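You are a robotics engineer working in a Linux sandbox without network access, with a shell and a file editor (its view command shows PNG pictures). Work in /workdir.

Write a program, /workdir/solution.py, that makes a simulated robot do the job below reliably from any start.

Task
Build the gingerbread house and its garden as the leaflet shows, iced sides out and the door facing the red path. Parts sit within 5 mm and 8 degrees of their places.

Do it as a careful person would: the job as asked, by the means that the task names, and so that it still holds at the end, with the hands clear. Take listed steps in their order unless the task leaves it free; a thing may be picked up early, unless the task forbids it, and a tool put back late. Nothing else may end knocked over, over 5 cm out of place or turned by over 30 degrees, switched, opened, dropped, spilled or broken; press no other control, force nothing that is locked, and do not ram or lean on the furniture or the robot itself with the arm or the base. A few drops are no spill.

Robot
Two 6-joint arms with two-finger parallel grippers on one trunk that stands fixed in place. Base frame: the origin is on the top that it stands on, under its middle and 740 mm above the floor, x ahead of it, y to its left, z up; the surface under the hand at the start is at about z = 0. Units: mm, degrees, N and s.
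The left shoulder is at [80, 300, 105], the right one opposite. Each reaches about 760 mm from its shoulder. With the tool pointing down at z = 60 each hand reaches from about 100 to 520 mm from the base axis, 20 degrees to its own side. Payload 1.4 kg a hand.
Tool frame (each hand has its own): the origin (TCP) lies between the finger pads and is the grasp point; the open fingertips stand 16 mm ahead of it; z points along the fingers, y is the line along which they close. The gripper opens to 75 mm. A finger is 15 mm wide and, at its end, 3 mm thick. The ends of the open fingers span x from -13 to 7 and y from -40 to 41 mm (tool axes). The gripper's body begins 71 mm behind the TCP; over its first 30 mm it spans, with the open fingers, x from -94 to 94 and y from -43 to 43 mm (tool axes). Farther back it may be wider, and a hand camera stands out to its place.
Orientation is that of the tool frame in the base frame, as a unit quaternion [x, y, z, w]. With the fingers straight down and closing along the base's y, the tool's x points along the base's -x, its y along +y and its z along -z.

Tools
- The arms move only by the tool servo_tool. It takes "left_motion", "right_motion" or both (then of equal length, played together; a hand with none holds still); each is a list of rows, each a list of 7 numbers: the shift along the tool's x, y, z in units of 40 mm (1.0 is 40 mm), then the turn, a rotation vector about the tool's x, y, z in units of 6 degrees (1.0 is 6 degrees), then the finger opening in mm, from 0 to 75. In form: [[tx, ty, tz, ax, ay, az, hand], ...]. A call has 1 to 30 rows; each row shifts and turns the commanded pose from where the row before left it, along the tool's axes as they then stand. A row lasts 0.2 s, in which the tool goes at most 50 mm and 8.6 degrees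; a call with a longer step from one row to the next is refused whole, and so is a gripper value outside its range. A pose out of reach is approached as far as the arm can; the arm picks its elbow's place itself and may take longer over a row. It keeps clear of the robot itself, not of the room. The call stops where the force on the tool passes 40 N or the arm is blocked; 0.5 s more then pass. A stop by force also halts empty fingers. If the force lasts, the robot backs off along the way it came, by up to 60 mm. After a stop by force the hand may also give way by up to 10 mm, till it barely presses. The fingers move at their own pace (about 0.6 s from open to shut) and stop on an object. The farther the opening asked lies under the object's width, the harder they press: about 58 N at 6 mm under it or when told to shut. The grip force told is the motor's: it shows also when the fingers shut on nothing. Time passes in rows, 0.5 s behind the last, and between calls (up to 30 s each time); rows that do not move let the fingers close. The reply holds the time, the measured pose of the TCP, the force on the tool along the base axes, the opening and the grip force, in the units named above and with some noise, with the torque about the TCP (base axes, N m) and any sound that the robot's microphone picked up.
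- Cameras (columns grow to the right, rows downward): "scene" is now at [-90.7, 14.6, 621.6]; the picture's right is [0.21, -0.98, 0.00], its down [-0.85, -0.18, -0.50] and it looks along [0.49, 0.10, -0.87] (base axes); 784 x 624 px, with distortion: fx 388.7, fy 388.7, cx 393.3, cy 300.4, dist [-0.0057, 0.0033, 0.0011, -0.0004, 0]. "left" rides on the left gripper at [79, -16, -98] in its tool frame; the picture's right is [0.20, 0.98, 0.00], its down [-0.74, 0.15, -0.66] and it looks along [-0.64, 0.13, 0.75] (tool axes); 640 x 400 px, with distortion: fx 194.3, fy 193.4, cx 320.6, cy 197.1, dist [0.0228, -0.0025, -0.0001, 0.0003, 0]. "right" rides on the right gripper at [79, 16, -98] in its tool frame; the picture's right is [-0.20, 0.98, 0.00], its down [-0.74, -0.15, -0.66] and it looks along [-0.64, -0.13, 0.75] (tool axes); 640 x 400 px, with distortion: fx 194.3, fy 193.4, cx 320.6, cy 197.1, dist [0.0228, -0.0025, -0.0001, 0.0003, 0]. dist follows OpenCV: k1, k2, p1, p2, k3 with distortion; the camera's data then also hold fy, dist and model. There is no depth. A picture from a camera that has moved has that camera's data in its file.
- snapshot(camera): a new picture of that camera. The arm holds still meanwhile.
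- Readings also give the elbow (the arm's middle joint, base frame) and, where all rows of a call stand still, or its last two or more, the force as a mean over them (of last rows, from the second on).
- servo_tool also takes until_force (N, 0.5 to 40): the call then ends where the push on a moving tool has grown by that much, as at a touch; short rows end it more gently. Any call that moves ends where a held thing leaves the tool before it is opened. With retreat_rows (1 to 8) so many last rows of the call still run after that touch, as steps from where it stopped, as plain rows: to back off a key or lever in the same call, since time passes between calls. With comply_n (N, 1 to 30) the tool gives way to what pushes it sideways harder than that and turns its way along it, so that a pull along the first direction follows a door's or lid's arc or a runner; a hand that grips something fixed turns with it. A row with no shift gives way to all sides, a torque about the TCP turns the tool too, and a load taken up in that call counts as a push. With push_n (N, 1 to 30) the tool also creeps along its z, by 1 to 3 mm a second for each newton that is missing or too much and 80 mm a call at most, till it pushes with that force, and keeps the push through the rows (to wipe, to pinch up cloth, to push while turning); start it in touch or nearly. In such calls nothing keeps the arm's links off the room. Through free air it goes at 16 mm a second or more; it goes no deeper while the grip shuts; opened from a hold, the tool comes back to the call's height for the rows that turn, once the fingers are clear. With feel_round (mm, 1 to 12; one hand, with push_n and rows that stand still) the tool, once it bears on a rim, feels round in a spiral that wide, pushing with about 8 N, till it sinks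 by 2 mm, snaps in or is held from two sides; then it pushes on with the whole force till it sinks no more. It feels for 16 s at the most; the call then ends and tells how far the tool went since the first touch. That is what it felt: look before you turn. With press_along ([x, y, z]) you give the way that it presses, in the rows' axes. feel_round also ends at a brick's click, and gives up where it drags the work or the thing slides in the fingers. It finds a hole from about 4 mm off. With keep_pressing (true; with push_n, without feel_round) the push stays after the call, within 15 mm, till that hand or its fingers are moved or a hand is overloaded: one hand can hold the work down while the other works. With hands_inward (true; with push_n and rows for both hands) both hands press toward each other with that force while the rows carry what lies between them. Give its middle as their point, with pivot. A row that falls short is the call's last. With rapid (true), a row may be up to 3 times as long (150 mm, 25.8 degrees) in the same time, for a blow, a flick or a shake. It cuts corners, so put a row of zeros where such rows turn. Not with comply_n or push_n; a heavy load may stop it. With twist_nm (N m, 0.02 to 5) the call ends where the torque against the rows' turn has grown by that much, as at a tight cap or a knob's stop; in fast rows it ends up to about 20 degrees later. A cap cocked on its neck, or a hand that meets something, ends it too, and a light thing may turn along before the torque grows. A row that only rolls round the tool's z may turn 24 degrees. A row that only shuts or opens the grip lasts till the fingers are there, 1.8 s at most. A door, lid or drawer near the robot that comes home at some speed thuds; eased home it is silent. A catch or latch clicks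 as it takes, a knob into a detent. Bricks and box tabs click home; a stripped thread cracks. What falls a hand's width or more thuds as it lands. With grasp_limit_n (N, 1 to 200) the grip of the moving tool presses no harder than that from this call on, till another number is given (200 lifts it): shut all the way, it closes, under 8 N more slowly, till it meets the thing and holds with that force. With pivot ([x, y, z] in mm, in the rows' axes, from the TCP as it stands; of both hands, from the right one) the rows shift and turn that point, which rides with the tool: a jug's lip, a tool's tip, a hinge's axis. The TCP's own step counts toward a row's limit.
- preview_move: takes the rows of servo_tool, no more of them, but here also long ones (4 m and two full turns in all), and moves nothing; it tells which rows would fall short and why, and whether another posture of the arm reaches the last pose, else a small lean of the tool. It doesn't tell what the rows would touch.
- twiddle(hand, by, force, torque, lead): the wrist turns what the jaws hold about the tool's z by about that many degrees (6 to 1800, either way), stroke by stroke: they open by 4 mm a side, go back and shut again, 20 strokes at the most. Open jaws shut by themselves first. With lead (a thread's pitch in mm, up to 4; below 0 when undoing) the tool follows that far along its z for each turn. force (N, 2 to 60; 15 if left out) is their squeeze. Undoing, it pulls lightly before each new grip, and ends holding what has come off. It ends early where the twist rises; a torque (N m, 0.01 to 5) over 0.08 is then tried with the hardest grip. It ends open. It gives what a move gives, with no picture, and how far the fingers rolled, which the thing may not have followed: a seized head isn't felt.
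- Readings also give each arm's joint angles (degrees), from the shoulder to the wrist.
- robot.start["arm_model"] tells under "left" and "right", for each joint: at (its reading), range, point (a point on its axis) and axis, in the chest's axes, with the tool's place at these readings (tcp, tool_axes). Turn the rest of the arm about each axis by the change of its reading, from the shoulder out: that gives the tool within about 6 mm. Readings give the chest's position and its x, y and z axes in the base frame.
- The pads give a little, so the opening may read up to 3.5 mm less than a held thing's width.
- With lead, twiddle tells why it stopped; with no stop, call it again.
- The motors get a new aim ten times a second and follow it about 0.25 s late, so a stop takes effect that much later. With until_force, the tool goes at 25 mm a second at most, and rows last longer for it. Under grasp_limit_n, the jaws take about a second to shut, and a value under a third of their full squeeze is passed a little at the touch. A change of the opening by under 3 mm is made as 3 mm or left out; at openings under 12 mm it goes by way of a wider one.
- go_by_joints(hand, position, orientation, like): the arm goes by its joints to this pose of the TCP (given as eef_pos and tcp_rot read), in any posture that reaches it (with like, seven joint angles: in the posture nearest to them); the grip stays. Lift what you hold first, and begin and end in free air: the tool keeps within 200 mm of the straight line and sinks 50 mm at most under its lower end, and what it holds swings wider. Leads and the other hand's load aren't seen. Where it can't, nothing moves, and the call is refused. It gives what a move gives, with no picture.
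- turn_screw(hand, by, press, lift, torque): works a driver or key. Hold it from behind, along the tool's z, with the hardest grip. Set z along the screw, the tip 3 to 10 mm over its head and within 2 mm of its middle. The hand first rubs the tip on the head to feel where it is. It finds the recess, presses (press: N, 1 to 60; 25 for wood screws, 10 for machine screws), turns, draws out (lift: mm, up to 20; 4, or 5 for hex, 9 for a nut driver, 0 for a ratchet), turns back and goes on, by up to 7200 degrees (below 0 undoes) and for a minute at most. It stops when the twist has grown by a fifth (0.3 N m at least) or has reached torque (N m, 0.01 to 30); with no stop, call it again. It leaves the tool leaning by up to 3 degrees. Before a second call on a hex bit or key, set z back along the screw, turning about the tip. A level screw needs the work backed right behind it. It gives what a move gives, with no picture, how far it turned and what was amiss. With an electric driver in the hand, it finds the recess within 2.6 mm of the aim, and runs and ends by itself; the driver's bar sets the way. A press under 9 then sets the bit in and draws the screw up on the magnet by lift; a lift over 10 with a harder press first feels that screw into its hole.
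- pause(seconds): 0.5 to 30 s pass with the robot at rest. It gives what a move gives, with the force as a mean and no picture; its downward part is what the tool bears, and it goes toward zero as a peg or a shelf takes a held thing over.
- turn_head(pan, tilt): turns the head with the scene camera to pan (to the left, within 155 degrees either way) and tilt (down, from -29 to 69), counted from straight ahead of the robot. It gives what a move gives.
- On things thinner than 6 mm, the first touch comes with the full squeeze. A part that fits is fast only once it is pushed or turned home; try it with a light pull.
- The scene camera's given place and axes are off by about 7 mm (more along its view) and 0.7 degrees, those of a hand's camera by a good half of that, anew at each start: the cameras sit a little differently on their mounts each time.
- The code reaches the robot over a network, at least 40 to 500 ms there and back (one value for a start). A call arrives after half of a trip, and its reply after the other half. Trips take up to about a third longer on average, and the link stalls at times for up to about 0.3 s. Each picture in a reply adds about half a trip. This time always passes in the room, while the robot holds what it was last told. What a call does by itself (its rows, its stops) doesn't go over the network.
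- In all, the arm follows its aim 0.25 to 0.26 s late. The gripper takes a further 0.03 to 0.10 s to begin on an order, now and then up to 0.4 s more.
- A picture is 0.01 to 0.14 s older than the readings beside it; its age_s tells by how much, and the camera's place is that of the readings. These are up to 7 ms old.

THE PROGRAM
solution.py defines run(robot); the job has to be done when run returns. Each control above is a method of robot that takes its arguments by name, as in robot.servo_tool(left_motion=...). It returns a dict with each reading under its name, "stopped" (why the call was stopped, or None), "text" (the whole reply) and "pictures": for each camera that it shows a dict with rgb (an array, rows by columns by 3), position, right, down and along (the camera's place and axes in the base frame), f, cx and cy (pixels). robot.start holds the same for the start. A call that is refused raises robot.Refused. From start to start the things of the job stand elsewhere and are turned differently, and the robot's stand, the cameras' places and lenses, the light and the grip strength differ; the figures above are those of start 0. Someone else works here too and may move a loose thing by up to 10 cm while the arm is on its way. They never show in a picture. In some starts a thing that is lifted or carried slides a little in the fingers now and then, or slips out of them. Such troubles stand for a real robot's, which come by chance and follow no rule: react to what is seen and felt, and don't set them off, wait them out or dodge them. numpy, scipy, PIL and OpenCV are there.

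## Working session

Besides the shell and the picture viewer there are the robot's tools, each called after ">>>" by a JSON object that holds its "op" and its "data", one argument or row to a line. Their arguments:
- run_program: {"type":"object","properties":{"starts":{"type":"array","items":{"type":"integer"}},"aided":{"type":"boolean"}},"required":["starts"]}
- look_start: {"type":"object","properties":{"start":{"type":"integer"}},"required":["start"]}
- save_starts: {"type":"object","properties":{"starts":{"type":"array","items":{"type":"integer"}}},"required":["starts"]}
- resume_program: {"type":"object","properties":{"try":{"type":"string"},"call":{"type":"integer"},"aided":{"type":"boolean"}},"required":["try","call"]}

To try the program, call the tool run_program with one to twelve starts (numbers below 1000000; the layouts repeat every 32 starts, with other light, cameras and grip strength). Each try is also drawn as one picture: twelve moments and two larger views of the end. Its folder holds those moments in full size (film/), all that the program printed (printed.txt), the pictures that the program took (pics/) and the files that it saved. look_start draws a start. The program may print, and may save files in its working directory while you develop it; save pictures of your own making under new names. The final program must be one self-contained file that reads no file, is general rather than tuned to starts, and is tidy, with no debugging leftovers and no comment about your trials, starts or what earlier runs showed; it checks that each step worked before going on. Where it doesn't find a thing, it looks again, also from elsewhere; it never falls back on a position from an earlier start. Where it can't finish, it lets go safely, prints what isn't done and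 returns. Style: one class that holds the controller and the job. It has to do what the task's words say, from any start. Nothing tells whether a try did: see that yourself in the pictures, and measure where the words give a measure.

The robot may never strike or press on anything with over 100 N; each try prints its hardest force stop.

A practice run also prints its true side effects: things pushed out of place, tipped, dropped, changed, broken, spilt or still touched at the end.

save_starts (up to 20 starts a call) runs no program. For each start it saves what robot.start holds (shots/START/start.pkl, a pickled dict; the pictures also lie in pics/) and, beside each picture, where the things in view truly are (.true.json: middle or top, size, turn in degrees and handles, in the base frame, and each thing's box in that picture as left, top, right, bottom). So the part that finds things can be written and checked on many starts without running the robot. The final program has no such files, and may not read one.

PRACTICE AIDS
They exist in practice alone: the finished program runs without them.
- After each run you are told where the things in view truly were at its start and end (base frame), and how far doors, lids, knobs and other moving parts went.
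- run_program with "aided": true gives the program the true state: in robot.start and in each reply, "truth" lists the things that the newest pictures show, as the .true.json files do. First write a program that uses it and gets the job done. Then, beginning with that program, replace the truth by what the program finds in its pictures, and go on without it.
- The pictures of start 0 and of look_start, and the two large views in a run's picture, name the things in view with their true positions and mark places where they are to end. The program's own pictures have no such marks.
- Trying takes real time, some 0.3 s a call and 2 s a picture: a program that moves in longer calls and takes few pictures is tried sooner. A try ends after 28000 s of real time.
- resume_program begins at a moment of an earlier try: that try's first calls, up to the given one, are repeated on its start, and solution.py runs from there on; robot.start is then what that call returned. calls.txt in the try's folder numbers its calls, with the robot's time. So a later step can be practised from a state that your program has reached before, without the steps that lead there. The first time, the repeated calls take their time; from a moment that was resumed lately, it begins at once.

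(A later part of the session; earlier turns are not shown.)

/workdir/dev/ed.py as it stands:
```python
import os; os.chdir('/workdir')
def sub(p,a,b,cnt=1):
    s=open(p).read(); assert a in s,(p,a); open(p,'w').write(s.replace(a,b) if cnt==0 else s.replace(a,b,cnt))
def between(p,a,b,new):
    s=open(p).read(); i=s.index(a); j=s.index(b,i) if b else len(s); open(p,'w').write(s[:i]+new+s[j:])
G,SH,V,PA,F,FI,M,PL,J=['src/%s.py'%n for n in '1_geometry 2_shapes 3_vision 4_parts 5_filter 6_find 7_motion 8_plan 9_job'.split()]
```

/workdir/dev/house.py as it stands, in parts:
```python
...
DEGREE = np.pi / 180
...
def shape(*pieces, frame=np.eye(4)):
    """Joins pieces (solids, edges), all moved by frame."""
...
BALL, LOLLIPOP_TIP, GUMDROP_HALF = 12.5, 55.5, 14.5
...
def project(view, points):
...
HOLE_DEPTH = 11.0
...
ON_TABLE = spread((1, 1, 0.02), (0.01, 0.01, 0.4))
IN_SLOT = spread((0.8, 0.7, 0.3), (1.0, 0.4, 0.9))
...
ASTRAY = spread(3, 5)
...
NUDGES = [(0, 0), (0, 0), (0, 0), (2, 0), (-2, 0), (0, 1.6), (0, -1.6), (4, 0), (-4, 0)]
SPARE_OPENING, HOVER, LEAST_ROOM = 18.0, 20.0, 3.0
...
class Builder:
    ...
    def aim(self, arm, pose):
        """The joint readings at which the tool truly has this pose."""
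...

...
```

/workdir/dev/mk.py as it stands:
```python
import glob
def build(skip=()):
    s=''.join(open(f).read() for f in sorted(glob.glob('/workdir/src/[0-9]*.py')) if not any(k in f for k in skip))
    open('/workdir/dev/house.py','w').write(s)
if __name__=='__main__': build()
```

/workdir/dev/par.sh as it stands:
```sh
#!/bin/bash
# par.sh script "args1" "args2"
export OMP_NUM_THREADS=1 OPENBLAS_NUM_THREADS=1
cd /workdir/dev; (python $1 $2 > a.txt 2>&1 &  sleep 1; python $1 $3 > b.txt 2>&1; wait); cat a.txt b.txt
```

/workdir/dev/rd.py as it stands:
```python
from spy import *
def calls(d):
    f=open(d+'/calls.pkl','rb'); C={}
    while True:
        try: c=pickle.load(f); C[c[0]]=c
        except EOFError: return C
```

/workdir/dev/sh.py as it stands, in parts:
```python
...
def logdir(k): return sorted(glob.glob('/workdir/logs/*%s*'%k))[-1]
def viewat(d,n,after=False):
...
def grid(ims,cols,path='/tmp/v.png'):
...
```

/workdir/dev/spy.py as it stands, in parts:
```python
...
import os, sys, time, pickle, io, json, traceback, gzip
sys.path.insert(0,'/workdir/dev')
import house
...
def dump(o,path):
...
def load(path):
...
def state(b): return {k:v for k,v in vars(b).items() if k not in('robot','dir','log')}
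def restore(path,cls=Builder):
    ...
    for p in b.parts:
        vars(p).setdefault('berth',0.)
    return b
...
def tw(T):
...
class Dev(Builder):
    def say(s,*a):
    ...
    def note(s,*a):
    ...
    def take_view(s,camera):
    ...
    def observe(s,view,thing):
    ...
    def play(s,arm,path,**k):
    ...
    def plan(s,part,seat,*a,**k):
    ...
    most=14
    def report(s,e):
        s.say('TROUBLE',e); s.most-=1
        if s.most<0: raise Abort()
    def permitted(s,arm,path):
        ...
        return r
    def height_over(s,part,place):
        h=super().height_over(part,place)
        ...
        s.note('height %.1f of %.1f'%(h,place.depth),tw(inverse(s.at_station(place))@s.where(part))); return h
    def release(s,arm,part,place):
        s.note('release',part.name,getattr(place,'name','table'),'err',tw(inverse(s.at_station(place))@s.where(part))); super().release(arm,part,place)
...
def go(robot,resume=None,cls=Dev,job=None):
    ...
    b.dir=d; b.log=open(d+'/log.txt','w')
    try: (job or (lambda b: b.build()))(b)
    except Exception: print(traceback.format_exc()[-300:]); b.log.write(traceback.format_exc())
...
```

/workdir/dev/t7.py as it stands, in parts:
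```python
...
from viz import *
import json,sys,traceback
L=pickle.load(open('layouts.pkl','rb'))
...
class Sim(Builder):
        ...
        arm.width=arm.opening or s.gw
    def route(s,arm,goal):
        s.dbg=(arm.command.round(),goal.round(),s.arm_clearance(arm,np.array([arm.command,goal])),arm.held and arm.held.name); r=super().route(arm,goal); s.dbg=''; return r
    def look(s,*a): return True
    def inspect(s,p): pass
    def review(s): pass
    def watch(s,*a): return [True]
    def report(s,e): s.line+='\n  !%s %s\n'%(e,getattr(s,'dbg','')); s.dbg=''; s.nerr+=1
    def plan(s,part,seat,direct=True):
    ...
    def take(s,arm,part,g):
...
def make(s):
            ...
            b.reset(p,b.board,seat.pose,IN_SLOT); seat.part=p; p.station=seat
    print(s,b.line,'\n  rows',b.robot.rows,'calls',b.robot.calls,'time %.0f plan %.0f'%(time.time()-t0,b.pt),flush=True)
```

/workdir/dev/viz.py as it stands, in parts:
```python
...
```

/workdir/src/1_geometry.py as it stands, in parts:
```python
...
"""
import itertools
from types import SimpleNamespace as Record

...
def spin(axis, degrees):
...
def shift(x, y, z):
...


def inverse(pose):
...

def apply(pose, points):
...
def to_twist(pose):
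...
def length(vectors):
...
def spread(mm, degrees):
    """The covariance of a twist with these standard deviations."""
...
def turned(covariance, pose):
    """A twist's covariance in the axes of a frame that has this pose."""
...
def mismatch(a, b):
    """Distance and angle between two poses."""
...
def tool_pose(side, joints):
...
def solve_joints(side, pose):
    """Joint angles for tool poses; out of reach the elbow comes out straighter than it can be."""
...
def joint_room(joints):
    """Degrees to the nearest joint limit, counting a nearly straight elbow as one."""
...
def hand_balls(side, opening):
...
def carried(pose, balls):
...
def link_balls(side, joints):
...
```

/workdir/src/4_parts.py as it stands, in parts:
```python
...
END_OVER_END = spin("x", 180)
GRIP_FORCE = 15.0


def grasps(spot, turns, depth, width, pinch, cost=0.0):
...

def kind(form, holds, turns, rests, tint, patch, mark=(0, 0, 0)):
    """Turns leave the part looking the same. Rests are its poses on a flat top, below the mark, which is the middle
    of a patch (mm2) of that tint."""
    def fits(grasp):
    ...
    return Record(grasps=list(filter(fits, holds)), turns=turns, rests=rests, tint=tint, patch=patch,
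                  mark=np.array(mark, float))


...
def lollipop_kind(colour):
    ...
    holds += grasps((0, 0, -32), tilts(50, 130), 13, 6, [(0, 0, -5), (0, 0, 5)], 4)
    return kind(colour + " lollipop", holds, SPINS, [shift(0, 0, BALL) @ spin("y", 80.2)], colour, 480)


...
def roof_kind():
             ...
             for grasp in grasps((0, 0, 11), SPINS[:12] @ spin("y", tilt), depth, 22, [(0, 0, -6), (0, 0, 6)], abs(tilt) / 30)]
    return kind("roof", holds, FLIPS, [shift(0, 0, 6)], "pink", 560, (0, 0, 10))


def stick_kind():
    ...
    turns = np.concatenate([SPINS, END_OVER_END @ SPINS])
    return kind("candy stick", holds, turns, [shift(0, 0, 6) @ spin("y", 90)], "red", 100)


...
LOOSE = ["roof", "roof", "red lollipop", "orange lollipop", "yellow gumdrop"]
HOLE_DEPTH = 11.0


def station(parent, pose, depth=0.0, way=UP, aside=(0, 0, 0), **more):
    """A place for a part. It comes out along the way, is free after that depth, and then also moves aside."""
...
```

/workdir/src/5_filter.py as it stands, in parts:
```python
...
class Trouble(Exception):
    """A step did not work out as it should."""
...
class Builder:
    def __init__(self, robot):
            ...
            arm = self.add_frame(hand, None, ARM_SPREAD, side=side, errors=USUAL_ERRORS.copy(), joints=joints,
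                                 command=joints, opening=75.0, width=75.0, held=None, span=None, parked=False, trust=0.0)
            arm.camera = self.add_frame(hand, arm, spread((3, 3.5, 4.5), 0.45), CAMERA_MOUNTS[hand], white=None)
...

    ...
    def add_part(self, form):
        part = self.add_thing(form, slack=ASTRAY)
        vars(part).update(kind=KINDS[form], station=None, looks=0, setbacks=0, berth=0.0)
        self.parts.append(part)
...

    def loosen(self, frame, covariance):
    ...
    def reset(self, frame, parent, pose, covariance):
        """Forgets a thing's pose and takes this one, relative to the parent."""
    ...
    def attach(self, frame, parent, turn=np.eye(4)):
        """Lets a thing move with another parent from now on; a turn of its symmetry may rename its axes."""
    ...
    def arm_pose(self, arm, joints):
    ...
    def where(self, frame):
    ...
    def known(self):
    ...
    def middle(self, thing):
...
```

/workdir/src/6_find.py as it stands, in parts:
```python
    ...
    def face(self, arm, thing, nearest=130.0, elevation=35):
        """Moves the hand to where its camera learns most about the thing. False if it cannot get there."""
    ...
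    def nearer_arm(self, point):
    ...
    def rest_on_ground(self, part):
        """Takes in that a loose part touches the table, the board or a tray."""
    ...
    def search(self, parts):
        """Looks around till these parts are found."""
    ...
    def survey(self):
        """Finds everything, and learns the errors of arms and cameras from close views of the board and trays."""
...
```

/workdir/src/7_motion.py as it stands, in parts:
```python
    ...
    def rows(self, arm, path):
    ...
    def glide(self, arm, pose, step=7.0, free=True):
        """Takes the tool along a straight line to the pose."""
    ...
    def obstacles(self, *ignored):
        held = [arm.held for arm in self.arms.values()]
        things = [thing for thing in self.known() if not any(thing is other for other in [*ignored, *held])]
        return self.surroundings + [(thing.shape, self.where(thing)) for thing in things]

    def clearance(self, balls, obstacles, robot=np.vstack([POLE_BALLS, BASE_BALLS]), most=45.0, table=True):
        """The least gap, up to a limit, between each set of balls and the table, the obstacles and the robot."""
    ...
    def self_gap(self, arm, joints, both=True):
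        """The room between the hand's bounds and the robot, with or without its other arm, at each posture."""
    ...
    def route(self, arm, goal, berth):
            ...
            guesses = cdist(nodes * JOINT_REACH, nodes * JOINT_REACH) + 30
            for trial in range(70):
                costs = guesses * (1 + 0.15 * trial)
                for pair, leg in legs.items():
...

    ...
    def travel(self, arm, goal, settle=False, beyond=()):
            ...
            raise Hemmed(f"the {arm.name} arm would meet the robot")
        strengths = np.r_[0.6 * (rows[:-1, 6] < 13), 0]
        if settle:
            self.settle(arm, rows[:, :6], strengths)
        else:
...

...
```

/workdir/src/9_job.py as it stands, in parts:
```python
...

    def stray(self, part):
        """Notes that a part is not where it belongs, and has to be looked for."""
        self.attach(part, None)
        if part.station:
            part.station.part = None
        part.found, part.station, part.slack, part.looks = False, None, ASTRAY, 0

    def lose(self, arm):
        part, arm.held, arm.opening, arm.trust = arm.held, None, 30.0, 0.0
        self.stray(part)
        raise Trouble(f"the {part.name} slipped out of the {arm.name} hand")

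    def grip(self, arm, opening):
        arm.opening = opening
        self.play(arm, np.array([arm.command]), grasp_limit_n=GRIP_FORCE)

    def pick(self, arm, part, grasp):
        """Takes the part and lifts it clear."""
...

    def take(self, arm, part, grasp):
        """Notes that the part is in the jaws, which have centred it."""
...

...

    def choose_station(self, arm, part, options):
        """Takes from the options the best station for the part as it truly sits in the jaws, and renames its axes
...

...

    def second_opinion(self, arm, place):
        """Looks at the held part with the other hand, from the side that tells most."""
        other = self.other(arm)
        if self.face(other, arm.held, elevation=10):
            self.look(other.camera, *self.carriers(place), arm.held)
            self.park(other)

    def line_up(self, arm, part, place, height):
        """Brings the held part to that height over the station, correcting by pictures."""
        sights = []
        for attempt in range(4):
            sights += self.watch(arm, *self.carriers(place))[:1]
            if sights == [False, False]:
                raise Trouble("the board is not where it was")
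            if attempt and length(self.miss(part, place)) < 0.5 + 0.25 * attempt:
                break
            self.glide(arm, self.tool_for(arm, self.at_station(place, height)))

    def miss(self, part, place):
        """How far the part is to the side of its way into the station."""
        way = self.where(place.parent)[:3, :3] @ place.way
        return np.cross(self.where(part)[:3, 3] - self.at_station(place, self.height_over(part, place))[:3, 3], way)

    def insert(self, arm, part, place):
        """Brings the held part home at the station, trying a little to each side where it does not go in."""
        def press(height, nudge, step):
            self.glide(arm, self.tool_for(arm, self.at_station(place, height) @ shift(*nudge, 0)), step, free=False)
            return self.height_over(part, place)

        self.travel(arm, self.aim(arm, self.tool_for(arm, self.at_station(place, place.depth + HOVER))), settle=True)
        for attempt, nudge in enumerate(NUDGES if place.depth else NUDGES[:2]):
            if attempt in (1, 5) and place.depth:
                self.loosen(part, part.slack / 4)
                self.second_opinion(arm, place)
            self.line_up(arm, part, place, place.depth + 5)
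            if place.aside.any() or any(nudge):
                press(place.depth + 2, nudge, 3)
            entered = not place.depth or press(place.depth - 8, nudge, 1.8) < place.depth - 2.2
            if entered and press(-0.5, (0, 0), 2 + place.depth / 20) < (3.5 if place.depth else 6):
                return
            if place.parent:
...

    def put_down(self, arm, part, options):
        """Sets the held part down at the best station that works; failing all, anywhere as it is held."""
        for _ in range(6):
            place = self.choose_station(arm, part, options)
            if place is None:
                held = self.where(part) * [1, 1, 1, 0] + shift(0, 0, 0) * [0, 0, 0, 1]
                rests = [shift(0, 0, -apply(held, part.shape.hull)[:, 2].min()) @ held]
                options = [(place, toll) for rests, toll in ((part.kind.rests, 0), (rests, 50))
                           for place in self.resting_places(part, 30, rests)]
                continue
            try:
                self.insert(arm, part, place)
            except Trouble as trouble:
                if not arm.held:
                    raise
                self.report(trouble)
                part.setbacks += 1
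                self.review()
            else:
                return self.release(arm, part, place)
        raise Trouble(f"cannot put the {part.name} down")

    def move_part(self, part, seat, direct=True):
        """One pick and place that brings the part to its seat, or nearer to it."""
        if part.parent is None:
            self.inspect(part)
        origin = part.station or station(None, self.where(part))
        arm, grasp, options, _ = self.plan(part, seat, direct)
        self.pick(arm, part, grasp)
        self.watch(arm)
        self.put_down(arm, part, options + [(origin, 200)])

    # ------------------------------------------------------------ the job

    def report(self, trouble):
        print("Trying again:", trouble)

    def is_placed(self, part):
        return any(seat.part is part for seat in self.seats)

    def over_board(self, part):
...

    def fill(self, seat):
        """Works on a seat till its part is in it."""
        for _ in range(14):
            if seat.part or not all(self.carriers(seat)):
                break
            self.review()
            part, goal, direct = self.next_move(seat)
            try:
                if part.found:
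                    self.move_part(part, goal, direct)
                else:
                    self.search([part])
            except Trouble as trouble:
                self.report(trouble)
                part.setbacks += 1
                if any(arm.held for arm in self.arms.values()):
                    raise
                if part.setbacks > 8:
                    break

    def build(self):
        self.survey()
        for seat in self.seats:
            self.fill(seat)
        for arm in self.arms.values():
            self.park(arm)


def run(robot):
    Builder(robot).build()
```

```bash
cd /workdir/dev; cat > /tmp/e.py <<'E'
import sys; sys.path.insert(0,'/workdir/dev')
from ed import *
# feet
sub(PA,'''def kind(form, holds, turns, rests, tint, patch, mark=(0, 0, 0)):
    """Turns leave the part looking the same. Rests are its poses on a flat top, below the mark, which is the middle
    of a patch (mm2) of that tint."""''','''def kind(form, holds, turns, rests, tint, patch, mark=(0, 0, 0), feet=((0, 0, 0),)):
    """Turns leave the part looking the same. Rests are its poses on a flat top, below the mark, which is the middle
    of a patch (mm2) of that tint. Its seat bears it at the feet."""''')
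sub(PA,"mark=np.array(mark, float))","mark=np.array(mark, float), feet=np.array(feet, float))")
sub(PA,'spin("y", 80.2)], colour, 480)','spin("y", 80.2)], colour, 480,\n                feet=[(0, 0, HOLE_DEPTH - LOLLIPOP_TIP)])')
sub(PA,'"pink", 560, (0, 0, 10))','"pink", 560, (0, 0, 10), [(0, 59.5, 0), (0, -59.5, 0)])')
sub(PA,'"red", 100)','"red", 100, feet=[(0, 0, 50), (0, 0, -50)])')
sub(PA,'\nHOLE_DEPTH = 11.0\n','\n'); sub(PA,'GRIP_FORCE = 15.0\n','GRIP_FORCE = 15.0\nHOLE_DEPTH = 11.0\n')
sub(F,"looks=0, setbacks=0, berth=0.0)","looks=0, setbacks=0, berth=0.0, ghost=False)")
sub(M,"things = [thing for thing in self.known() if not any(thing is other for other in [*ignored, *held])]","""things = self.known() + [part for part in self.parts if part.ghost and not part.found]
        things = [thing for thing in things if not any(thing is other for other in [*ignored, *held])]""")
sub(M,'''        strengths = np.r_[0.6 * (rows[:-1, 6] < 13), 0]
        if settle:''','''        strengths = np.r_[0.6 * (rows[:-1, 6] < 13), 0]
        arm.way_back = np.vstack([rows[-2::-1, :6], arm.command])
        if settle:''')
sub(F,"parked=False, trust=0.0)","parked=False, trust=0.0,\n                                 way_back=None)")
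between(J,"    def stray(self","    def grip",'''    def stray(self, part):
        """Notes that a part is not where it belongs, and has to be looked for."""
        self.attach(part, None)
        if part.station:
            part.station.part = None
        part.ghost = part.station is not None
        part.found, part.station, part.slack, part.looks = False, None, ASTRAY, 0

    def lose(self, arm):
        part, arm.held, arm.opening, arm.trust = arm.held, None, 30.0, 0.0
        self.stray(part)
        raise Trouble(f"the {part.name} slipped out of the {arm.name} hand")

''')
between(J,"    def pick(self","    def take(self",'''    def approach(self, arm, part, grasp, place):
        """Brings the open hand onto the part, correcting by pictures."""
        self.make_room(arm)
        arm.opening = min(grasp.width + SPARE_OPENING, 75)
        for attempt in range(2):
            before, tool = self.middle(part), self.where(part) @ grasp.pose
            lifted = self.at_station(place, place.depth + HOVER) @ grasp.pose
            beyond = [self.aim(arm, pose) for pose in (tool, lifted)]
            self.travel(arm, self.aim(arm, self.withdrawn(arm, part, place, tool)), settle=True, beyond=beyond)
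            if self.look(arm.camera, part) is not False or attempt:
                break
            self.confirm(arm, part) if part.parent else self.inspect(part)
            if length(self.middle(part) - before) > 4:
                raise Trouble(f"the {part.name} has moved")
        for attempt in range(2):
            if not attempt or mismatch(self.where(arm), self.where(part) @ grasp.pose)[0] > 0.9:
                if part.parent is None:
                    self.rest_on_ground(part)
                self.glide(arm, self.where(part) @ grasp.pose, free=False)
            if not attempt:
                self.look(arm.camera, part)

    def pick(self, arm, part, grasp):
        """Takes the part and lifts it clear."""
        place = self.departure(part)
        place.pose = np.eye(4)
        self.approach(arm, part, grasp, place)
        start = self.arm_pose(arm, arm.command)
        back = self.withdrawn(arm, part, place, start)
        free, high = (self.at_station(place, place.depth + h) @ inverse(self.where(part)) @ start for h in (3, HOVER))
        self.grip(arm, 0.0)
        if not -4.5 < arm.width - grasp.width < 2.5:
            self.grip(arm, min(grasp.width + SPARE_OPENING, 75))
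            self.glide(arm, back)
            part.looks = 0
            raise Trouble(f"the fingers missed the {part.name}")
        self.take(arm, part, grasp)
        if place.aside.any():
            self.glide(arm, free, step=4, free=False)
        self.glide(arm, high, step=4)

''')
between(J,"    def height_over","    def choose_station",'''    def heights_over(self, part, place):
        """How far each of the part's feet is from the station, along the way out of it."""
        way, feet = self.where(place.parent)[:3, :3] @ place.way, part.kind.feet
        return (apply(self.where(part), feet) - apply(self.at_station(place), feet).mean(0)) @ way

''')
between(J,"    def second_opinion","    def put_down",'''    def second_opinion(self, arm, place):
        """Looks at the held part with the other hand, from the side that tells most."""
        other = self.other(arm)
        if self.face(other, arm.held, elevation=10):
            self.look(other.camera, *self.carriers(place), arm.held)
            self.play(other, other.way_back)

    def line_up(self, arm, part, place, height):
        """Brings the held part to that height over the station, correcting by pictures."""
        sights = []
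        for attempt in range(4):
            sights += self.watch(arm, *self.carriers(place))[:1]
            if sights == [False, False]:
                raise Trouble("the board is not where it was")
            if attempt and length(self.miss(part, place)) < 0.3 + 0.2 * attempt:
                break
            self.glide(arm, self.tool_for(arm, self.at_station(place, height)))

    def miss(self, part, place):
        """How far the part is to the side of its way into the station."""
        way, foot = self.where(place.parent)[:3, :3] @ place.way, part.kind.feet.mean(0)
        return np.cross((apply(self.where(part), foot) - apply(self.at_station(place), foot))[0], way)

    def insert(self, arm, part, place):
        """Brings the held part home at the station, trying a little to each side where it does not go in."""
        def press(height, nudge, step):
            self.glide(arm, self.tool_for(arm, self.at_station(place, height) @ shift(*nudge, 0)), step, free=False)
            return self.heights_over(part, place).max()

        self.make_room(arm)
        hover, home = (self.aim(arm, self.tool_for(arm, self.at_station(place, h))) for h in (place.depth + HOVER, 0))
        self.travel(arm, hover, settle=True, beyond=[home])
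        for attempt, nudge in enumerate(NUDGES if place.depth else NUDGES[:2]):
            if attempt in (1, 5) and place.depth or part.name == "roof" and place.depth and not attempt:
                self.watch(arm, *self.carriers(place))
                self.loosen(part, part.slack / 4)
                self.second_opinion(arm, place)
            self.line_up(arm, part, place, place.depth + 5)
            if place.aside.any() or any(nudge):
                press(place.depth + 2, nudge, 3)
            entered = not place.depth or press(place.depth - 8, nudge, 1.8) < place.depth - 2.2
            if entered:
                press(-1, (0, 0), 2 + place.depth / 20)
                self.watch(arm, place.parent)
                if self.heights_over(part, place).max() < (4 if place.depth else 6):
                    return
            if place.parent:
                self.loosen(place.parent, ON_TABLE / 4)
            self.glide(arm, self.tool_for(arm, self.at_station(place, place.depth + 5)), 4)
        self.glide(arm, self.tool_for(arm, self.at_station(place, place.depth + HOVER)))
        raise Trouble(f"the {part.name} does not go in")

    def release(self, arm, part, place):
        """Lets go of the part, draws back and checks that it stays."""
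        back = self.withdrawn(arm, part, place, self.arm_pose(arm, arm.command))
        if place.parent:
            self.reset(part, place.parent, inverse(self.where(place.parent)) @ self.at_station(place), self.play_in_seat(part))
        else:
            self.attach(part, None)
            self.loosen(part, ASTRAY / 2)
        arm.held, arm.trust, part.station, place.part, part.looks, part.slack = None, 0.0, place, part, 0, ASTRAY
        self.grip(arm, min(arm.width + 14, 75))
        self.glide(arm, back)
        if place.parent:
            self.confirm(arm, part)

    def play_in_seat(self, part):
        round_ = len(part.kind.turns) > 2
        return turned(spread(0.8, 3.5) if round_ else IN_SLOT, shift(*-part.kind.feet.mean(0)))

    def sits_well(self, part):
        """Whether the part is estimated to be at its station."""
        pose, target = self.where(part), self.at_station(part.station)
        offset = cdist(apply(pose, part.kind.feet), apply(target, part.kind.feet)).min(1).max()
        return offset < 4.5 and (part.kind.turns[:, 2, 2] * (pose[:3, 2] @ target[:3, 2])).max() > np.cos(12 * DEGREE)

    def confirm(self, arm, part):
        """Checks by pictures, if need be from other sides, that the part stands at its station."""
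        sights = []
        for attempt in range(4):
            if attempt and not self.face(arm, part):
                break
            sights.append(self.look(arm.camera, part.parent, part))
            if sights[-1] and self.sits_well(part):
                return
        if len(sights) - sights.count(None) > 1:
            self.stray(part)
            part.found = sights.count(True) > 1
            raise Trouble(f"the {part.name} does not sit in its place")

''')
between(J,"    def put_down","    # ------------------------------------------------------------ the job",'''    def put_down(self, arm, part, options):
        """Sets the held part down at the best station that works; failing all, anywhere as it is held."""
        for _ in range(7):
            place = self.choose_station(arm, part, options) if options else None
            if place is None:
                held = self.where(part) * [1, 1, 1, 0] + shift(0, 0, 0) * [0, 0, 0, 1]
                rests = [shift(0, 0, -apply(held, part.shape.hull)[:, 2].min()) @ held]
                options = [(place, toll) for rests, toll in ((part.kind.rests, 0), (rests, 50))
                           for place in self.resting_places(part, 30, rests)]
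                continue
            try:
                self.insert(arm, part, place)
            except Trouble as trouble:
                if not arm.held:
                    raise
                self.note_setback(part, trouble)
                self.review()
            else:
                return self.release(arm, part, place)
        raise Trouble(f"cannot put the {part.name} down")

    def move_part(self, part, seat, direct=True):
        """One pick and place that brings the part to its seat, or nearer to it."""
        if part.parent is None:
            self.inspect(part)
        origin = part.station or station(None, self.where(part))
        arm, grasp, options, _ = self.plan(part, seat, direct)
        try:
            self.pick(arm, part, grasp)
        except Trouble as trouble:
            if not arm.held:
                raise
            self.note_setback(part, trouble)
        self.watch(arm)
        self.put_down(arm, part, options + [(origin, 200)])

    def let_go(self, arm):
        """Lowers the held part till it touches something, and leaves it there."""
        for _ in range(12):
            lowest = apply(self.where(arm.held), arm.held.shape.hull)
            drop = self.clearance(np.c_[lowest, np.zeros(len(lowest))][None], self.obstacles())[0]
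            if min(drop, self.arm_clearance(arm, arm.command[None])[0]) < 2:
                break
            with contextlib.suppress(Trouble):
                self.glide(arm, shift(0, 0, -min(drop, 20)) @ self.arm_pose(arm, arm.command))
        part, arm.held = arm.held, None
        if part:
            self.stray(part)
        self.grip(arm, min(arm.width + 14, 75))

''')
sub(G,"import itertools\n","import contextlib\nimport itertools\n")
between(J,"    def report(self","    def is_placed",'''    def note_setback(self, part, trouble):
        print("Trying again:", trouble)
        part.setbacks += 1
        part.berth += 7 * isinstance(trouble, Hemmed)

''')
between(J,"    def fill(self","def run(robot)",'''    def fill(self, seat):
        """Works on a seat till its part is in it."""
        for _ in range(14):
            if seat.part or not all(self.carriers(seat)):
                break
            self.review()
            part, goal, direct = self.next_move(seat)
            try:
                if part.found:
                    self.move_part(part, goal, direct)
                else:
                    self.search([part])
            except Trouble as trouble:
                self.note_setback(part, trouble)
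                self.empty_hands()
                if part.setbacks > 8:
                    break

    def empty_hands(self):
        for arm in self.arms.values():
            if arm.held:
                self.let_go(arm)

    def check_house(self):
        """Looks the work over from all round; a part that is not in its seat any more goes back on the list."""
        doubtful = [seat.part for seat in self.seats if seat.part]
        while doubtful:
            part = doubtful.pop()
            arm = self.nearer_arm(self.middle(part))
            try:
                if self.face(arm, part, 160):
                    view = self.take_view(arm.camera)
                    self.observe(view, self.board)
                    doubtful = [other for other in doubtful if not (self.observe(view, other) and self.sits_well(other))]
                    self.confirm(arm, part)
            except Trouble as trouble:
                self.note_setback(part, trouble)

    def build(self):
        self.survey()
        for _ in range(3):
            for seat in self.seats:
                self.fill(seat)
            self.check_house()
            if all(seat.part for seat in self.seats):
                break
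            for part in self.parts:
                part.setbacks, part.berth = min(part.setbacks, 2), 0.0

    def run(self):
        """Does the job; whatever comes of it, ends with the hands empty and out of the way."""
        steps = [self.build, self.empty_hands] + [functools.partial(self.park, arm) for arm in self.arms.values()]
        for step in steps:
            try:
                step()
            except (Trouble, self.robot.Refused) as trouble:
                print("Giving up:", trouble)
        missing = [seat.name for seat in self.seats if not seat.part]
        print("Not in place: " + ", ".join(missing) if missing else "The house and its garden are built.")


''')
sub(J,"Builder(robot).build()","Builder(robot).run()")
sub(G,"import itertools\n","import functools\nimport itertools\n")
sub('dev/spy.py',"    def report(s,e):\n        s.say('TROUBLE',e); s.most-=1","    def note_setback(s,part,e):\n        s.say('TROUBLE',e); s.most-=1; part.setbacks+=1; part.berth+=7*isinstance(e,Hemmed)")
between('dev/spy.py',"    def height_over","    def release",'''    def heights_over(s,part,place):
        h=super().heights_over(part,place)
        s.note('height',h,'of %.0f'%place.depth,tw(inverse(s.at_station(place))@s.where(part))); return h
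    def check_house(s):
        s.say('CHECK'); dump(state(s),'%s/m%04d.gz'%(s.dir,s.robot.n)); super().check_house()
''')
sub('dev/spy.py',"lambda b: b.build()","lambda b: b.run()")
sub('dev/spy.py',"vars(p).setdefault('berth',0.)","vars(p).setdefault('berth',0.); vars(p).setdefault('ghost',False)")
sub('dev/t7.py',"def route(s,arm,goal):","def permitted(s,arm,path): return s.self_gap(arm,path).min()>-3\n    def second_opinion(s,*a): pass\n    def route(s,arm,goal,berth):")
sub('dev/t7.py',"super().route(arm,goal)","super().route(arm,goal,berth)")
sub('dev/t7.py',"def report(s,e): s.line+=","def note_setback(s,part,e): part.setbacks+=1; part.berth+=7*isinstance(e,Hemmed); s.line+=")
E
python /tmp/e.py; python mk.py; python -c "
import pickle; L=pickle.load(open('layouts.pkl','rb')); print(sorted(L))
for s in sorted(L): print(s,[(n[:3],W[:2,3].round().astype(int).tolist()) if f else (n[:3],None) for n,W,f in L[s][-5:]])"; ./par.sh t7.py "0" "2" | cut -c1-700
```

```text
[0, 1, 2, 3, 4, 5, 6, 7, 8, 9, 10, 11, 12, 13, 14, 15]
0 [('roo', [215, 272]), ('roo', [258, 630]), ('red', [156, -158]), ('ora', [314, -317]), ('yel', [136, 71])]
1 [('roo', [214, 630]), ('roo', [241, 326]), ('red', [414, -295]), ('ora', [325, -275]), ('yel', [541, -237])]
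2 [('roo', [154, 95]), ('roo', [233, 323]), ('red', [490, -617]), ('ora', None), ('yel', [172, -162])]
3 [('roo', [383, 88]), ('roo', [217, 536]), ('red', [565, -131]), ('ora', [118, -122]), ('yel', [277, 166])]
4 [('roo', [253, 248]), ('roo', None), ('red', None), ('ora', [86, -120]), ('yel', None)]
5 [('roo', [198, 90]), ('roo', [386, -198]), ('red', None), ('ora', [114, -561]), ('yel', None)]
6 [('roo', [266, 158]), ('roo', None), ('red', [416, -368]), ('ora', [159, -45]), ('yel', [410, 30])]
7 [('roo', [296, 154]), ('roo', [237, 662]), ('red', [95, 9]), ('ora', [458, -338]), ('yel', [519, -78])]
8 [('roo', [320, 223]), ('roo', [158, 526]), ('red', [339, -301]), ('ora', [88, -131]), ('yel', [230, -13])]
9 [('roo', [233, 184]), ('roo', [191, 497]), ('red', [176, -131]), ('ora', [625, -125]), ('yel', [537, -232])]
10 [('roo', [231, 151]), ('roo', [213, 601]), ('red', [596, -161]), ('ora', [327, -364]), ('yel', [514, -217])]
11 [('roo', [226, 280]), ('roo', [190, 566]), ('red', [423, -278]), ('ora', [615, -110]), ('yel', [334, 42])]
12 [('roo', [251, 138]), ('roo', [213, 589]), ('red', [550, -126]), ('ora', [270, -351]), ('yel', [308, -283])]
13 [('roo', [176, 16]), ('roo', [214, 314]), ('red', [425, -654]), ('ora', None), ('yel', [311, -240])]
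14 [('roo', [223, 185]), ('roo', [265, -128]), ('red', [541, -516]), ('ora', None), ('yel', [474, -75])]
15 [('roo', [160, 90]), ('roo', [271, 308]), ('red', None), ('ora', [637, -429]), ('yel', [413, -600])]
0 roof:l106(9>0)~T wall:l19(25>25)~back ga wall:l6(0>0) wall:l4(20>20) backgab:l12(5>5) frontga:l5(30>30) orangel:r23(6>0)~T orangel:l14(20>60) redloll:l14(23>67) greengu:r11(20>20) purpleg:l10(10>10) yellowg:l7(3>0) roof:l9(34>17) 
  !no clear way for the left arm (array([ 45.,   0., 118.,  61.,  -0., -44.]), array([-70.,   3., 119.,  57.,   0., -12.]), array([18.35, 20.  ]), 'roof')

  !no clear way for the left arm (array([ 45.,   0., 118.,  61.,  -0., -44.]), array([-63.,   1., 121.,  57.,  -0.,  28.]), array([18.4 , 14.64]), 'roof')

  !no clear way for the left arm (array([ 45.,   0., 118.,  61.,  -0., -44.]), array([-77.,  -5., 127.,  57.,  -0.,  55.]), array([18.49, 17.52]), 'roof')
roof:l24(1>0)~T roof:r10(1>45) candyst:l6(20>20) lowertr:l6(30>30) lowertr:r5(25>25) uppertr:l12(60>60) uppertr:r8(35>35) fence:r35(0>0)~right f fence:l11(40>40) fence:r12(40>40) man:r9(45>45)  
  rows 3865 calls 263 time 75 plan 14
2 wall:l18(30>30)~front g wall:r4(20>20) wall:r5(35>35) backgab:l23(35>35)~front g backgab:r9(5>5) frontga:l5(35>35) orangel:l10(20>60) redloll:r32(18>0)~T redloll:r13(30>50) greengu:r7(0>0) purpleg:r7(0>0) yellowg:r7(3>0) roof:l8(10>45) roof:r9(10>45) candyst:r6(15>15) lowertr:r6(0>0) lowertr:r4(20>20) uppertr:r7(25>25) uppertr:r6(20>20) fence:r11(25>25) fence:r11(35>35) man:r8(45>45)  
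  rows 3532 calls 246 time 36 plan 9
```

```bash
cd /workdir/dev; cat > /tmp/a.py <<'E'
import sys; sys.path.insert(0,'/workdir/dev')
from t7 import *
class Stop(Exception): pass
def ns(s,part,e): raise Stop()
Sim.note_setback=ns
b=make(0)
try:
    for seat in b.seats: b.fill(seat)
except Stop: pass
a=b.arms['left']; q0,q1=a.command,b.dbg[1]
print(b.dbg,b.middle(a.held),tool_pose(1,q1)[:3,3])
for name,q in (('start',q0),('goal',q1)):
    R=b.raised(a,q); print(name,np.c_[joint_room(R),b.arm_clearance(a,R),b.self_gap(a,R)].round().astype(int).tolist())
P=np.linspace(q0,q1,12); print(b.arm_clearance(a,P).round(),b.self_gap(a,P).round())
E
python /tmp/a.py
```

```text
(array([ 45.,   0., 118.,  61.,  -0., -44.]), array([-70.,   3., 119.,  57.,   0., -12.]), array([18.35, 20.  ]), 'roof') [247.57 444.92  47.47] [131.61  76.46  48.7 ]
start [[22, 43, 45], [15, 45, 45], [7, 45, 45], [-5, 45, 45], [19, 45, 45], [9, 45, 45], [27, 28, 45], [25, 34, 45], [27, 35, 45], [27, 30, 45], [8, 45, 45], [8, 45, 45], [8, 45, 45], [8, 45, 45], [8, 45, 45], [8, 45, 45]]
goal [[25, 39, 45], [18, 45, 45], [10, 45, 45], [-1, 45, 45], [23, 45, 45], [13, 45, 45], [31, 29, 45], [29, 36, 44], [31, 38, 37], [31, 24, 10], [8, 45, 45], [8, 24, 43], [8, 45, 45], [8, 45, 45], [8, 45, 45], [8, 45, 45]]
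[ 18.  17.  14.  13.   8.  -2. -13. -13.  -7.   5.   4.  20.] [45. 45. 45. 45. 45. 45. 45. 45. 45. 45. 45. 45.]
```

```bash
cd /workdir/dev; cat > /tmp/e.py <<'E'
import sys; sys.path.insert(0,'/workdir/dev')
from ed import *
sub(M,'''            for trial in range(70):
                costs = guesses * (1 + 0.15 * trial)''','''            heights = tool_pose(arm.side, nodes)[:, 2, 3]
            doubts = 0.05 + np.exp(-(heights + heights[:, None]) / 160)
            for trial in range(70):
                costs = guesses * (1 + trial * doubts)''')
sub('dev/t7.py',"    print(s,b.line,","    if os.environ.get('Q'): b.line=' '.join(w for w in re.sub(r'\\(array.*','',b.line).replace('\\n','').split(' ') if not re.match(r'\\w+:[lr](\\d|1\\d|2[0-4])\\([^~]*$',w)); b.line=re.sub(r'(![^!:]*?)(\\s*\\1)+',r'\\1 xN',re.sub(' +',' ',b.line)); b.line=re.sub(r'\\(\\d+>\\d+\\)','',b.line); print(s,b.line,[x.name for x in b.seats if not x.part],'%.0fs'%(time.time()-t0),flush=True); continue\n    print(s,b.line,")
sub('dev/t7.py',"import json,sys,traceback","import json,sys,traceback,os,re")
E
python /tmp/e.py; python mk.py; Q=1 timeout 570 ./par.sh t7.py "0 1 3 4 5 6 7" "8 9 10 11 12 13 14 15" | cut -c1-520
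```

```text
0 roof:l106~T wall:l19~back ga orangel:r23~T roof:l24~T fence:r35~right f  [] 22s
1 roof:l25~T wall:l18~back ga !no way to take the orange lollipop to its place xN redloll:r27~T uppertr:r26~right u !no way to take the fence to its place xN  ['orange lollipop', 'left fence'] 57s
3 roof:l25~T yellowg:l19~T wall:l19~back ga orangel:r28~T !no way to take the red lollipop to its place xN fence:r34~right f  ['red lollipop'] 67s
4 wall:l18~front g backgab:l23~front g orangel:l34~T  [] 15s
5 roof:r24~T wall:r19~front g !the right arm would meet the robot !no way to take the fence to its place xN  ['right fence'] 11s
6 roof:l25~T yellowg:l19~T wall:l19~front g !no way to take the back gable to its place xN !no way to take the orange lollipop to its place xN redloll:r30~T uppertr:r25~right u  ['back gable', 'orange lollipop', 'left roof panel', 'right roof panel', 'candy stick'] 61s
7 roof:l24~T wall:l19~back ga orangel:r33~T redloll:l26~T fence:r41~right f  [] 22s
8 roof:l25~T wall:l18~back ga !the left arm would meet the robot orangel:r25~T redloll:r46~T redloll:r27~T uppertr:r25~right u fence:r40~right f  [] 38s
9 roof:l24~T wall:l19~back ga !no way to take the orange lollipop to its place xN fence:r34~right f  ['orange lollipop'] 54s
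10 roof:l24~T wall:l18~front g backgab:l24~front g orangel:r40~T !no way to take the red lollipop to its place xN !no way to take the upper tree to its place xN !no way to take the fence to its place xN  ['red lollipop', 'right upper tree half', 'left fence'] 57s
11 roof:l25~T yellowg:l18~T wall:l19~back ga !no way to take the orange lollipop to its place xN redloll:r48~T uppertr:r25~right u fence:r34~right f  ['orange lollipop'] 69s
12 roof:l24~T wall:l19~back ga orangel:r26~T redloll:r35~T !the right arm would meet the robot yellowg:r51~T yellowg:r43~T uppertr:r25~right u !no way to take the fence to its place xN  ['right fence'] 55s
13 yellowg:r18~T wall:l18~front g redloll:r49~T !no way to take the fence to its place xN  ['right fence'] 27s
14 roof:r23~T wall:l18~front g backgab:l22~front g redloll:r35~T  [] 18s
15 wall:l18~front g backgab:l22~front g !no way to take the orange lollipop to its place xN redloll:l25~T  ['orange lollipop'] 57s
```

```bash
cd /workdir/dev; cat > why.py <<'E'
from t7 import *
import collections
def why(b,part,place,label):
    for arm in b.arms.values():
        holds=part.kind.grasps; H=part.kind.turns[:,None]@np.array([g.pose for g in holds]); T=b.at_station(place)@H
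        u=(T[...,2,2]<-.3)&(np.abs(T[...,2,1])<(.8 if place.depth else .35)); u[u]=b.room(arm,T[u])>LEAST_ROOM
        W=np.broadcast_to([g.width for g in holds],u.shape)[u]; T=T[u]
        if not len(T): print('   ',label,arm.name,'unreachable'); continue
        St=np.array([T,b.at_station(place,place.depth+HOVER)@H[u],b.withdrawn(arm,part,place,T)]); ok=b.room(arm,St).min(0)>LEAST_ROOM
        names=['leaflet','basket','cloths']+[t.name for t in b.known() if t is not part and not any(t is a.held for a in b.arms.values())]; obs=b.obstacles(part); res=[]
        for k in np.flatnonzero(ok)[::max(1,ok.sum()//150)]:
            hand=hand_balls(arm.side,min(W[k]+SPARE_OPENING,75)); hand[:,3]+=.03*length(hand[:,:3]-16*UP); J=solve_joints(arm.side,St[:,k]); B=np.concatenate([carried(St[:,k],hand),link_balls(arm.side,J)[:,7:]],1)
            g={n+str(i):b.clearance(B,[o],np.zeros((0,4)),8.,False).min() for i,(n,o) in enumerate(zip(names,obs))}; g['table']=(B[...,2]-B[...,3]).min(); g['self']=(b.self_gap(arm,J,False).min()+8)/3
            m=min(g,key=g.get); res.append((g[m],m,np.degrees(np.arccos(-T[k,2,2]*.9999)),W[k]))
        res.sort(reverse=True); print('   ',label,arm.name,len(T),ok.sum(),' '.join('%.1f:%s(t%.0f w%.0f)'%r for r in res[:3]))
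class Stop(Exception): pass
def ns(s,part,e):
    if 'no way' in str(e): s.bad=part; raise Stop()
    part.setbacks+=1; part.berth+=7*isinstance(e,Hemmed)
Sim.note_setback=ns
for s in map(int,sys.argv[1:]):
    b=make(s)
    for seat in b.seats:
        try: b.fill(seat)
        except Stop:
            p=b.bad; print(s,seat.name,b.middle(p).round(),b.where(p)[:3,2].round(1),'board',b.where(b.board)[:2,3].round(),round(to_twist(b.where(b.board))[5]/DEGREE),getattr(p.station,'name',''))
            why(b,p,b.departure(p),'from')
            if 'lolli' not in p.name: why(b,p,seat,'to')
            sys.stdout.flush(); b.reset(p,b.board,seat.pose,IN_SLOT); seat.part=p; p.station=seat
E
timeout 570 ./par.sh why.py "1 3 5 6 9" "10 11 12 13 15" | cut -c1-200
```

```text
1 orange lollipop [ 346. -272.    9.] [-1.  -0.1  0.2] board [302. 171.] -3 
    from left 25 24 -9.5:tray5(t42 w25) -10.4:tray5(t47 w25) -10.5:tray5(t44 w25)
    from right 214 208 -3.8:tray5(t23 w6) -4.1:table(t21 w25) -4.3:tray5(t17 w6)
1 left fence [377. -35.  28.] [-0.  0.  1.] board [302. 171.] -3 
    from left 52 48 8.0:leaflet0(t35 w6) 8.0:leaflet0(t35 w6) 8.0:leaflet0(t30 w6)
    from right 58 54 8.0:leaflet0(t35 w6) 8.0:leaflet0(t35 w6) 8.0:leaflet0(t30 w6)
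    to left 126 118 0.2:roof19(t25 w6) 0.2:roof19(t25 w6) 0.1:upper tree12(t30 w6)
    to right 16 16 -5.8:roof19(t30 w6) -5.8:roof19(t30 w6) -6.5:roof20(t45 w6)
3 red lollipop [ 548. -143.    9.] [0.8 0.6 0.2] board [336. 162.] 0 
    from left 4 4 -23.9:leaflet0(t49 w25) -28.7:tray5(t57 w25) -31.2:tray5(t58 w25)
    from right 77 74 -1.1:table(t18 w25) -1.6:table(t27 w25) -1.7:upper tree13(t19 w6)
5 left fence [ 370. -446.   28.] [ 0. -0.  1.] board [ 347. -241.] -7 
    from left unreachable
    from right 102 96 8.0:leaflet0(t35 w6) 8.0:leaflet0(t35 w6) 8.0:leaflet0(t30 w6)
    to left 60 54 8.0:leaflet0(t45 w48) 8.0:leaflet0(t45 w48) 8.0:leaflet0(t40 w48)
    to right 116 108 8.0:leaflet0(t45 w48) 8.0:leaflet0(t45 w48) 8.0:leaflet0(t40 w48)
5 right fence [ 369. -510.   28.] [ 0. -0.  1.] board [ 347. -241.] -7 
    from left unreachable
    from right 88 82 8.0:leaflet0(t35 w6) 8.0:leaflet0(t35 w6) 8.0:leaflet0(t30 w6)
    to left 10 8 -6.5:roof19(t45 w6) -6.5:roof19(t45 w6) -6.9:fence14(t50 w6)
    to right 120 114 0.2:roof20(t25 w6) 0.2:roof20(t25 w6) 0.1:upper tree13(t30 w6)
6 back gable [420. 447.  68.] [-0. -0.  1.] board [325. 113.] 8 
    from left 39 35 8.0:leaflet0(t60 w6) 8.0:leaflet0(t60 w6) 8.0:leaflet0(t60 w6)
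    from right unreachable
    to left 71 64 8.0:leaflet0(t60 w6) 8.0:leaflet0(t60 w6) 8.0:leaflet0(t60 w6)
    to right 16 11 8.0:leaflet0(t60 w6) 8.0:leaflet0(t60 w6) 8.0:leaflet0(t60 w6)
6 orange lollipop [140. -56.   9.] [0.9 0.5 0.2] board [325. 113.] 8 
    from left 271 252 -1.5:roof21(t9 w25) -1.5:roof21(t7 w25) -1.8:table(t11 w25)
    from right 230 226 -1.3:roof21(t7 w25) -1.7:roof21(t15 w25) -1.8:roof21(t9 w25)
9 orange lollipop [ 609. -110.   10.] [ 0.7 -0.7  0.1] board [334. 156.] 2 
    from left 1 0 
    from right 39 31 -4.0:table(t34 w25) -5.4:leaflet0(t43 w25) -6.2:table(t39 w25)
10 red lollipop [ 575. -159.   10.] [ 1.  -0.1  0.1] board [339. 169.] -14 
    from left 1 1 -39.9:leaflet0(t66 w25)
    from right 53 51 -0.7:table(t38 w6) -0.7:table(t24 w25) -2.0:lower tree11(t25 w25)
10 right upper tree half [ 453. -236.   45.] [0. 0. 1.] board [339. 169.] -14 
    from left unreachable
    from right 26 24 8.0:leaflet0(t60 w6) 8.0:leaflet0(t60 w6) 8.0:leaflet0(t55 w6)
    to left 30 24 4.7:lower tree11(t5 w6) 4.7:lower tree11(t5 w6) 4.3:lower tree11(t10 w6)
    to right 56 0 
10 left fence [379. -43.  28.] [0. 0. 1.] board [339. 169.] -14 
    from left 48 44 8.0:leaflet0(t35 w6) 8.0:leaflet0(t35 w6) 8.0:leaflet0(t30 w6)
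    from right 58 54 8.0:leaflet0(t35 w6) 8.0:leaflet0(t35 w6) 8.0:leaflet0(t30 w6)
    to left 118 116 0.2:roof20(t25 w6) 0.2:roof20(t25 w6) 0.1:upper tree12(t30 w6)
    to right 14 12 -6.5:roof19(t45 w6) -6.5:roof19(t45 w6) -6.6:roof20(t35 w6)
11 orange lollipop [ 636. -110.    9.] [-1.  -0.   0.2] board [315. 154.] 0 
    from left 19 17 -34.4:leaflet0(t62 w25) -36.1:leaflet0(t62 w25) -40.0:leaflet0(t55 w25)
    from right 80 78 -4.7:leaflet0(t44 w25) -5.1:table(t34 w25) -5.9:table(t40 w25)
12 left fence [381. -27.  28.] [ 0. -0.  1.] board [331. 176.] 9 
    from left 52 48 8.0:leaflet0(t35 w6) 8.0:leaflet0(t35 w6) 8.0:leaflet0(t30 w6)
    from right 58 52 8.0:leaflet0(t35 w6) 8.0:leaflet0(t35 w6) 8.0:leaflet0(t30 w6)
    to left 130 122 6.1:board3(t40 w48) 6.1:board3(t40 w48) 6.0:board3(t45 w48)
    to right 48 44 6.1:board3(t40 w48) 6.1:board3(t40 w48) 6.0:board3(t45 w48)
13 left fence [ 385. -334.   28.] [ 0. -0.  1.] board [ 351. -141.] 0 
    from left unreachable
    from right 120 116 8.0:leaflet0(t35 w6) 8.0:leaflet0(t35 w6) 8.0:leaflet0(t30 w6)
    to left 84 78 8.0:leaflet0(t45 w48) 8.0:leaflet0(t45 w48) 8.0:leaflet0(t40 w48)
    to right 102 94 8.0:leaflet0(t45 w48) 8.0:leaflet0(t45 w48) 8.0:leaflet0(t40 w48)
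15 orange lollipop [ 619. -442.   13.] [ 0.8  0.6 -0. ] board [ 314. -155.] -3 
    from left unreachable
    from right 18 14 1.1:upper tree13(t39 w6) -12.3:leaflet0(t41 w6) -14.4:leaflet0(t39 w25)
```

```bash
cd /workdir/dev; cat > /tmp/a.py <<'E'
import sys; sys.path.insert(0,'/workdir/dev')
from sh import *
for k in ('4872','4892','4886','4896'):
    C=calls(logdir(k)); T={}
    for n in sorted(C):
        for t in C[n][3].get('truth',[]): T.setdefault(t['name'],t)
    print(k,[(n,t['centre'],t['size'] if k=='4872' else '',t['yaw']) for n,t in T.items() if not any(w in n for w in ('gable','wall','roof','tree','fence','man','candy','snow'))])
E
python /tmp/a.py | sed 's/\.0//g'; grep -l -i leaflet ../shots/*/pics/*.true.json | wc -l
```

```text
4872 [('red lollipop', [171, -137, 8], [25, 25, 68], 142), ('orange lollipop', [326, -297, 8], [25, 25, 68], 1), ('yellow gumdrop', [146, 70, 15], [18, 18, 29], 165), ('purple gumdrop', [407, 51, 21], [18, 18, 29], 158), ('gingerbread house right board', [345, -135, 12], [255, 300, 24], -90), ('gingerbread house left board', [307, 475, 8], [255, 300, 16], -87)]
0Traceback (most recent call last):
  File "/tmp/a.py", line 7, in <module>
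    print(k,[(n,t['centre'],t['size'] if k=='4872' else '',t['yaw']) for n,t in T.items() if not any(w in n for w in ('gable','wall','roof','tree','fence','man','candy','snow'))])
                                                           ~^^^^^^^
KeyError: 'yaw'
```

```bash
cd /workdir/dev; cat > /tmp/a.py <<'E'
import sys; sys.path.insert(0,'/workdir/dev')
from sh import *
ims=[]
for k in ('4872','4892','4886','4896'):
    d=logdir(k); C=calls(d); n=[n for n in C if n>130 and C[n][1]=='snapshot' and C[n][2]['camera']=='scene'][0]
    b,v,pic=viewat(d,n); im=np.asarray(pic['rgb'],np.uint8).copy(); form,pose=b.surroundings[0]
    X=apply(pose,np.array([[0,-240,0],[158,-240,275],[158,240,275],[0,240,0.]])); px=project(v,apply(inverse(b.where(v.camera)),X))
    cv2.polylines(im,[px.round().astype(np.int32)],True,(0,255,0),1); c=px.mean(0).astype(int); ims.append(im[max(0,c[1]-130):c[1]+130,c[0]-160:c[0]+160]); print(pose[:3,3],b.where(b.trays['tray'])[:3,3],to_twist(pose)[5]/DEGREE)
grid(ims,4)
E
python /tmp/a.py
```

```text
[509.5 173.8  -0. ] [ 359.6 -128.2   15.9] 1.00171404436171
[ 506.4 -150.9    0. ] [ 347.1 -437.3   16. ] -0.7079805342253865
[513.9 164.8   0. ] [ 346.9 -136.4   16. ] 0.30436250425310624
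[ 510.8 -138.2    0.1] [ 338.5 -437.6   16. ] -0.6166875714238349
```

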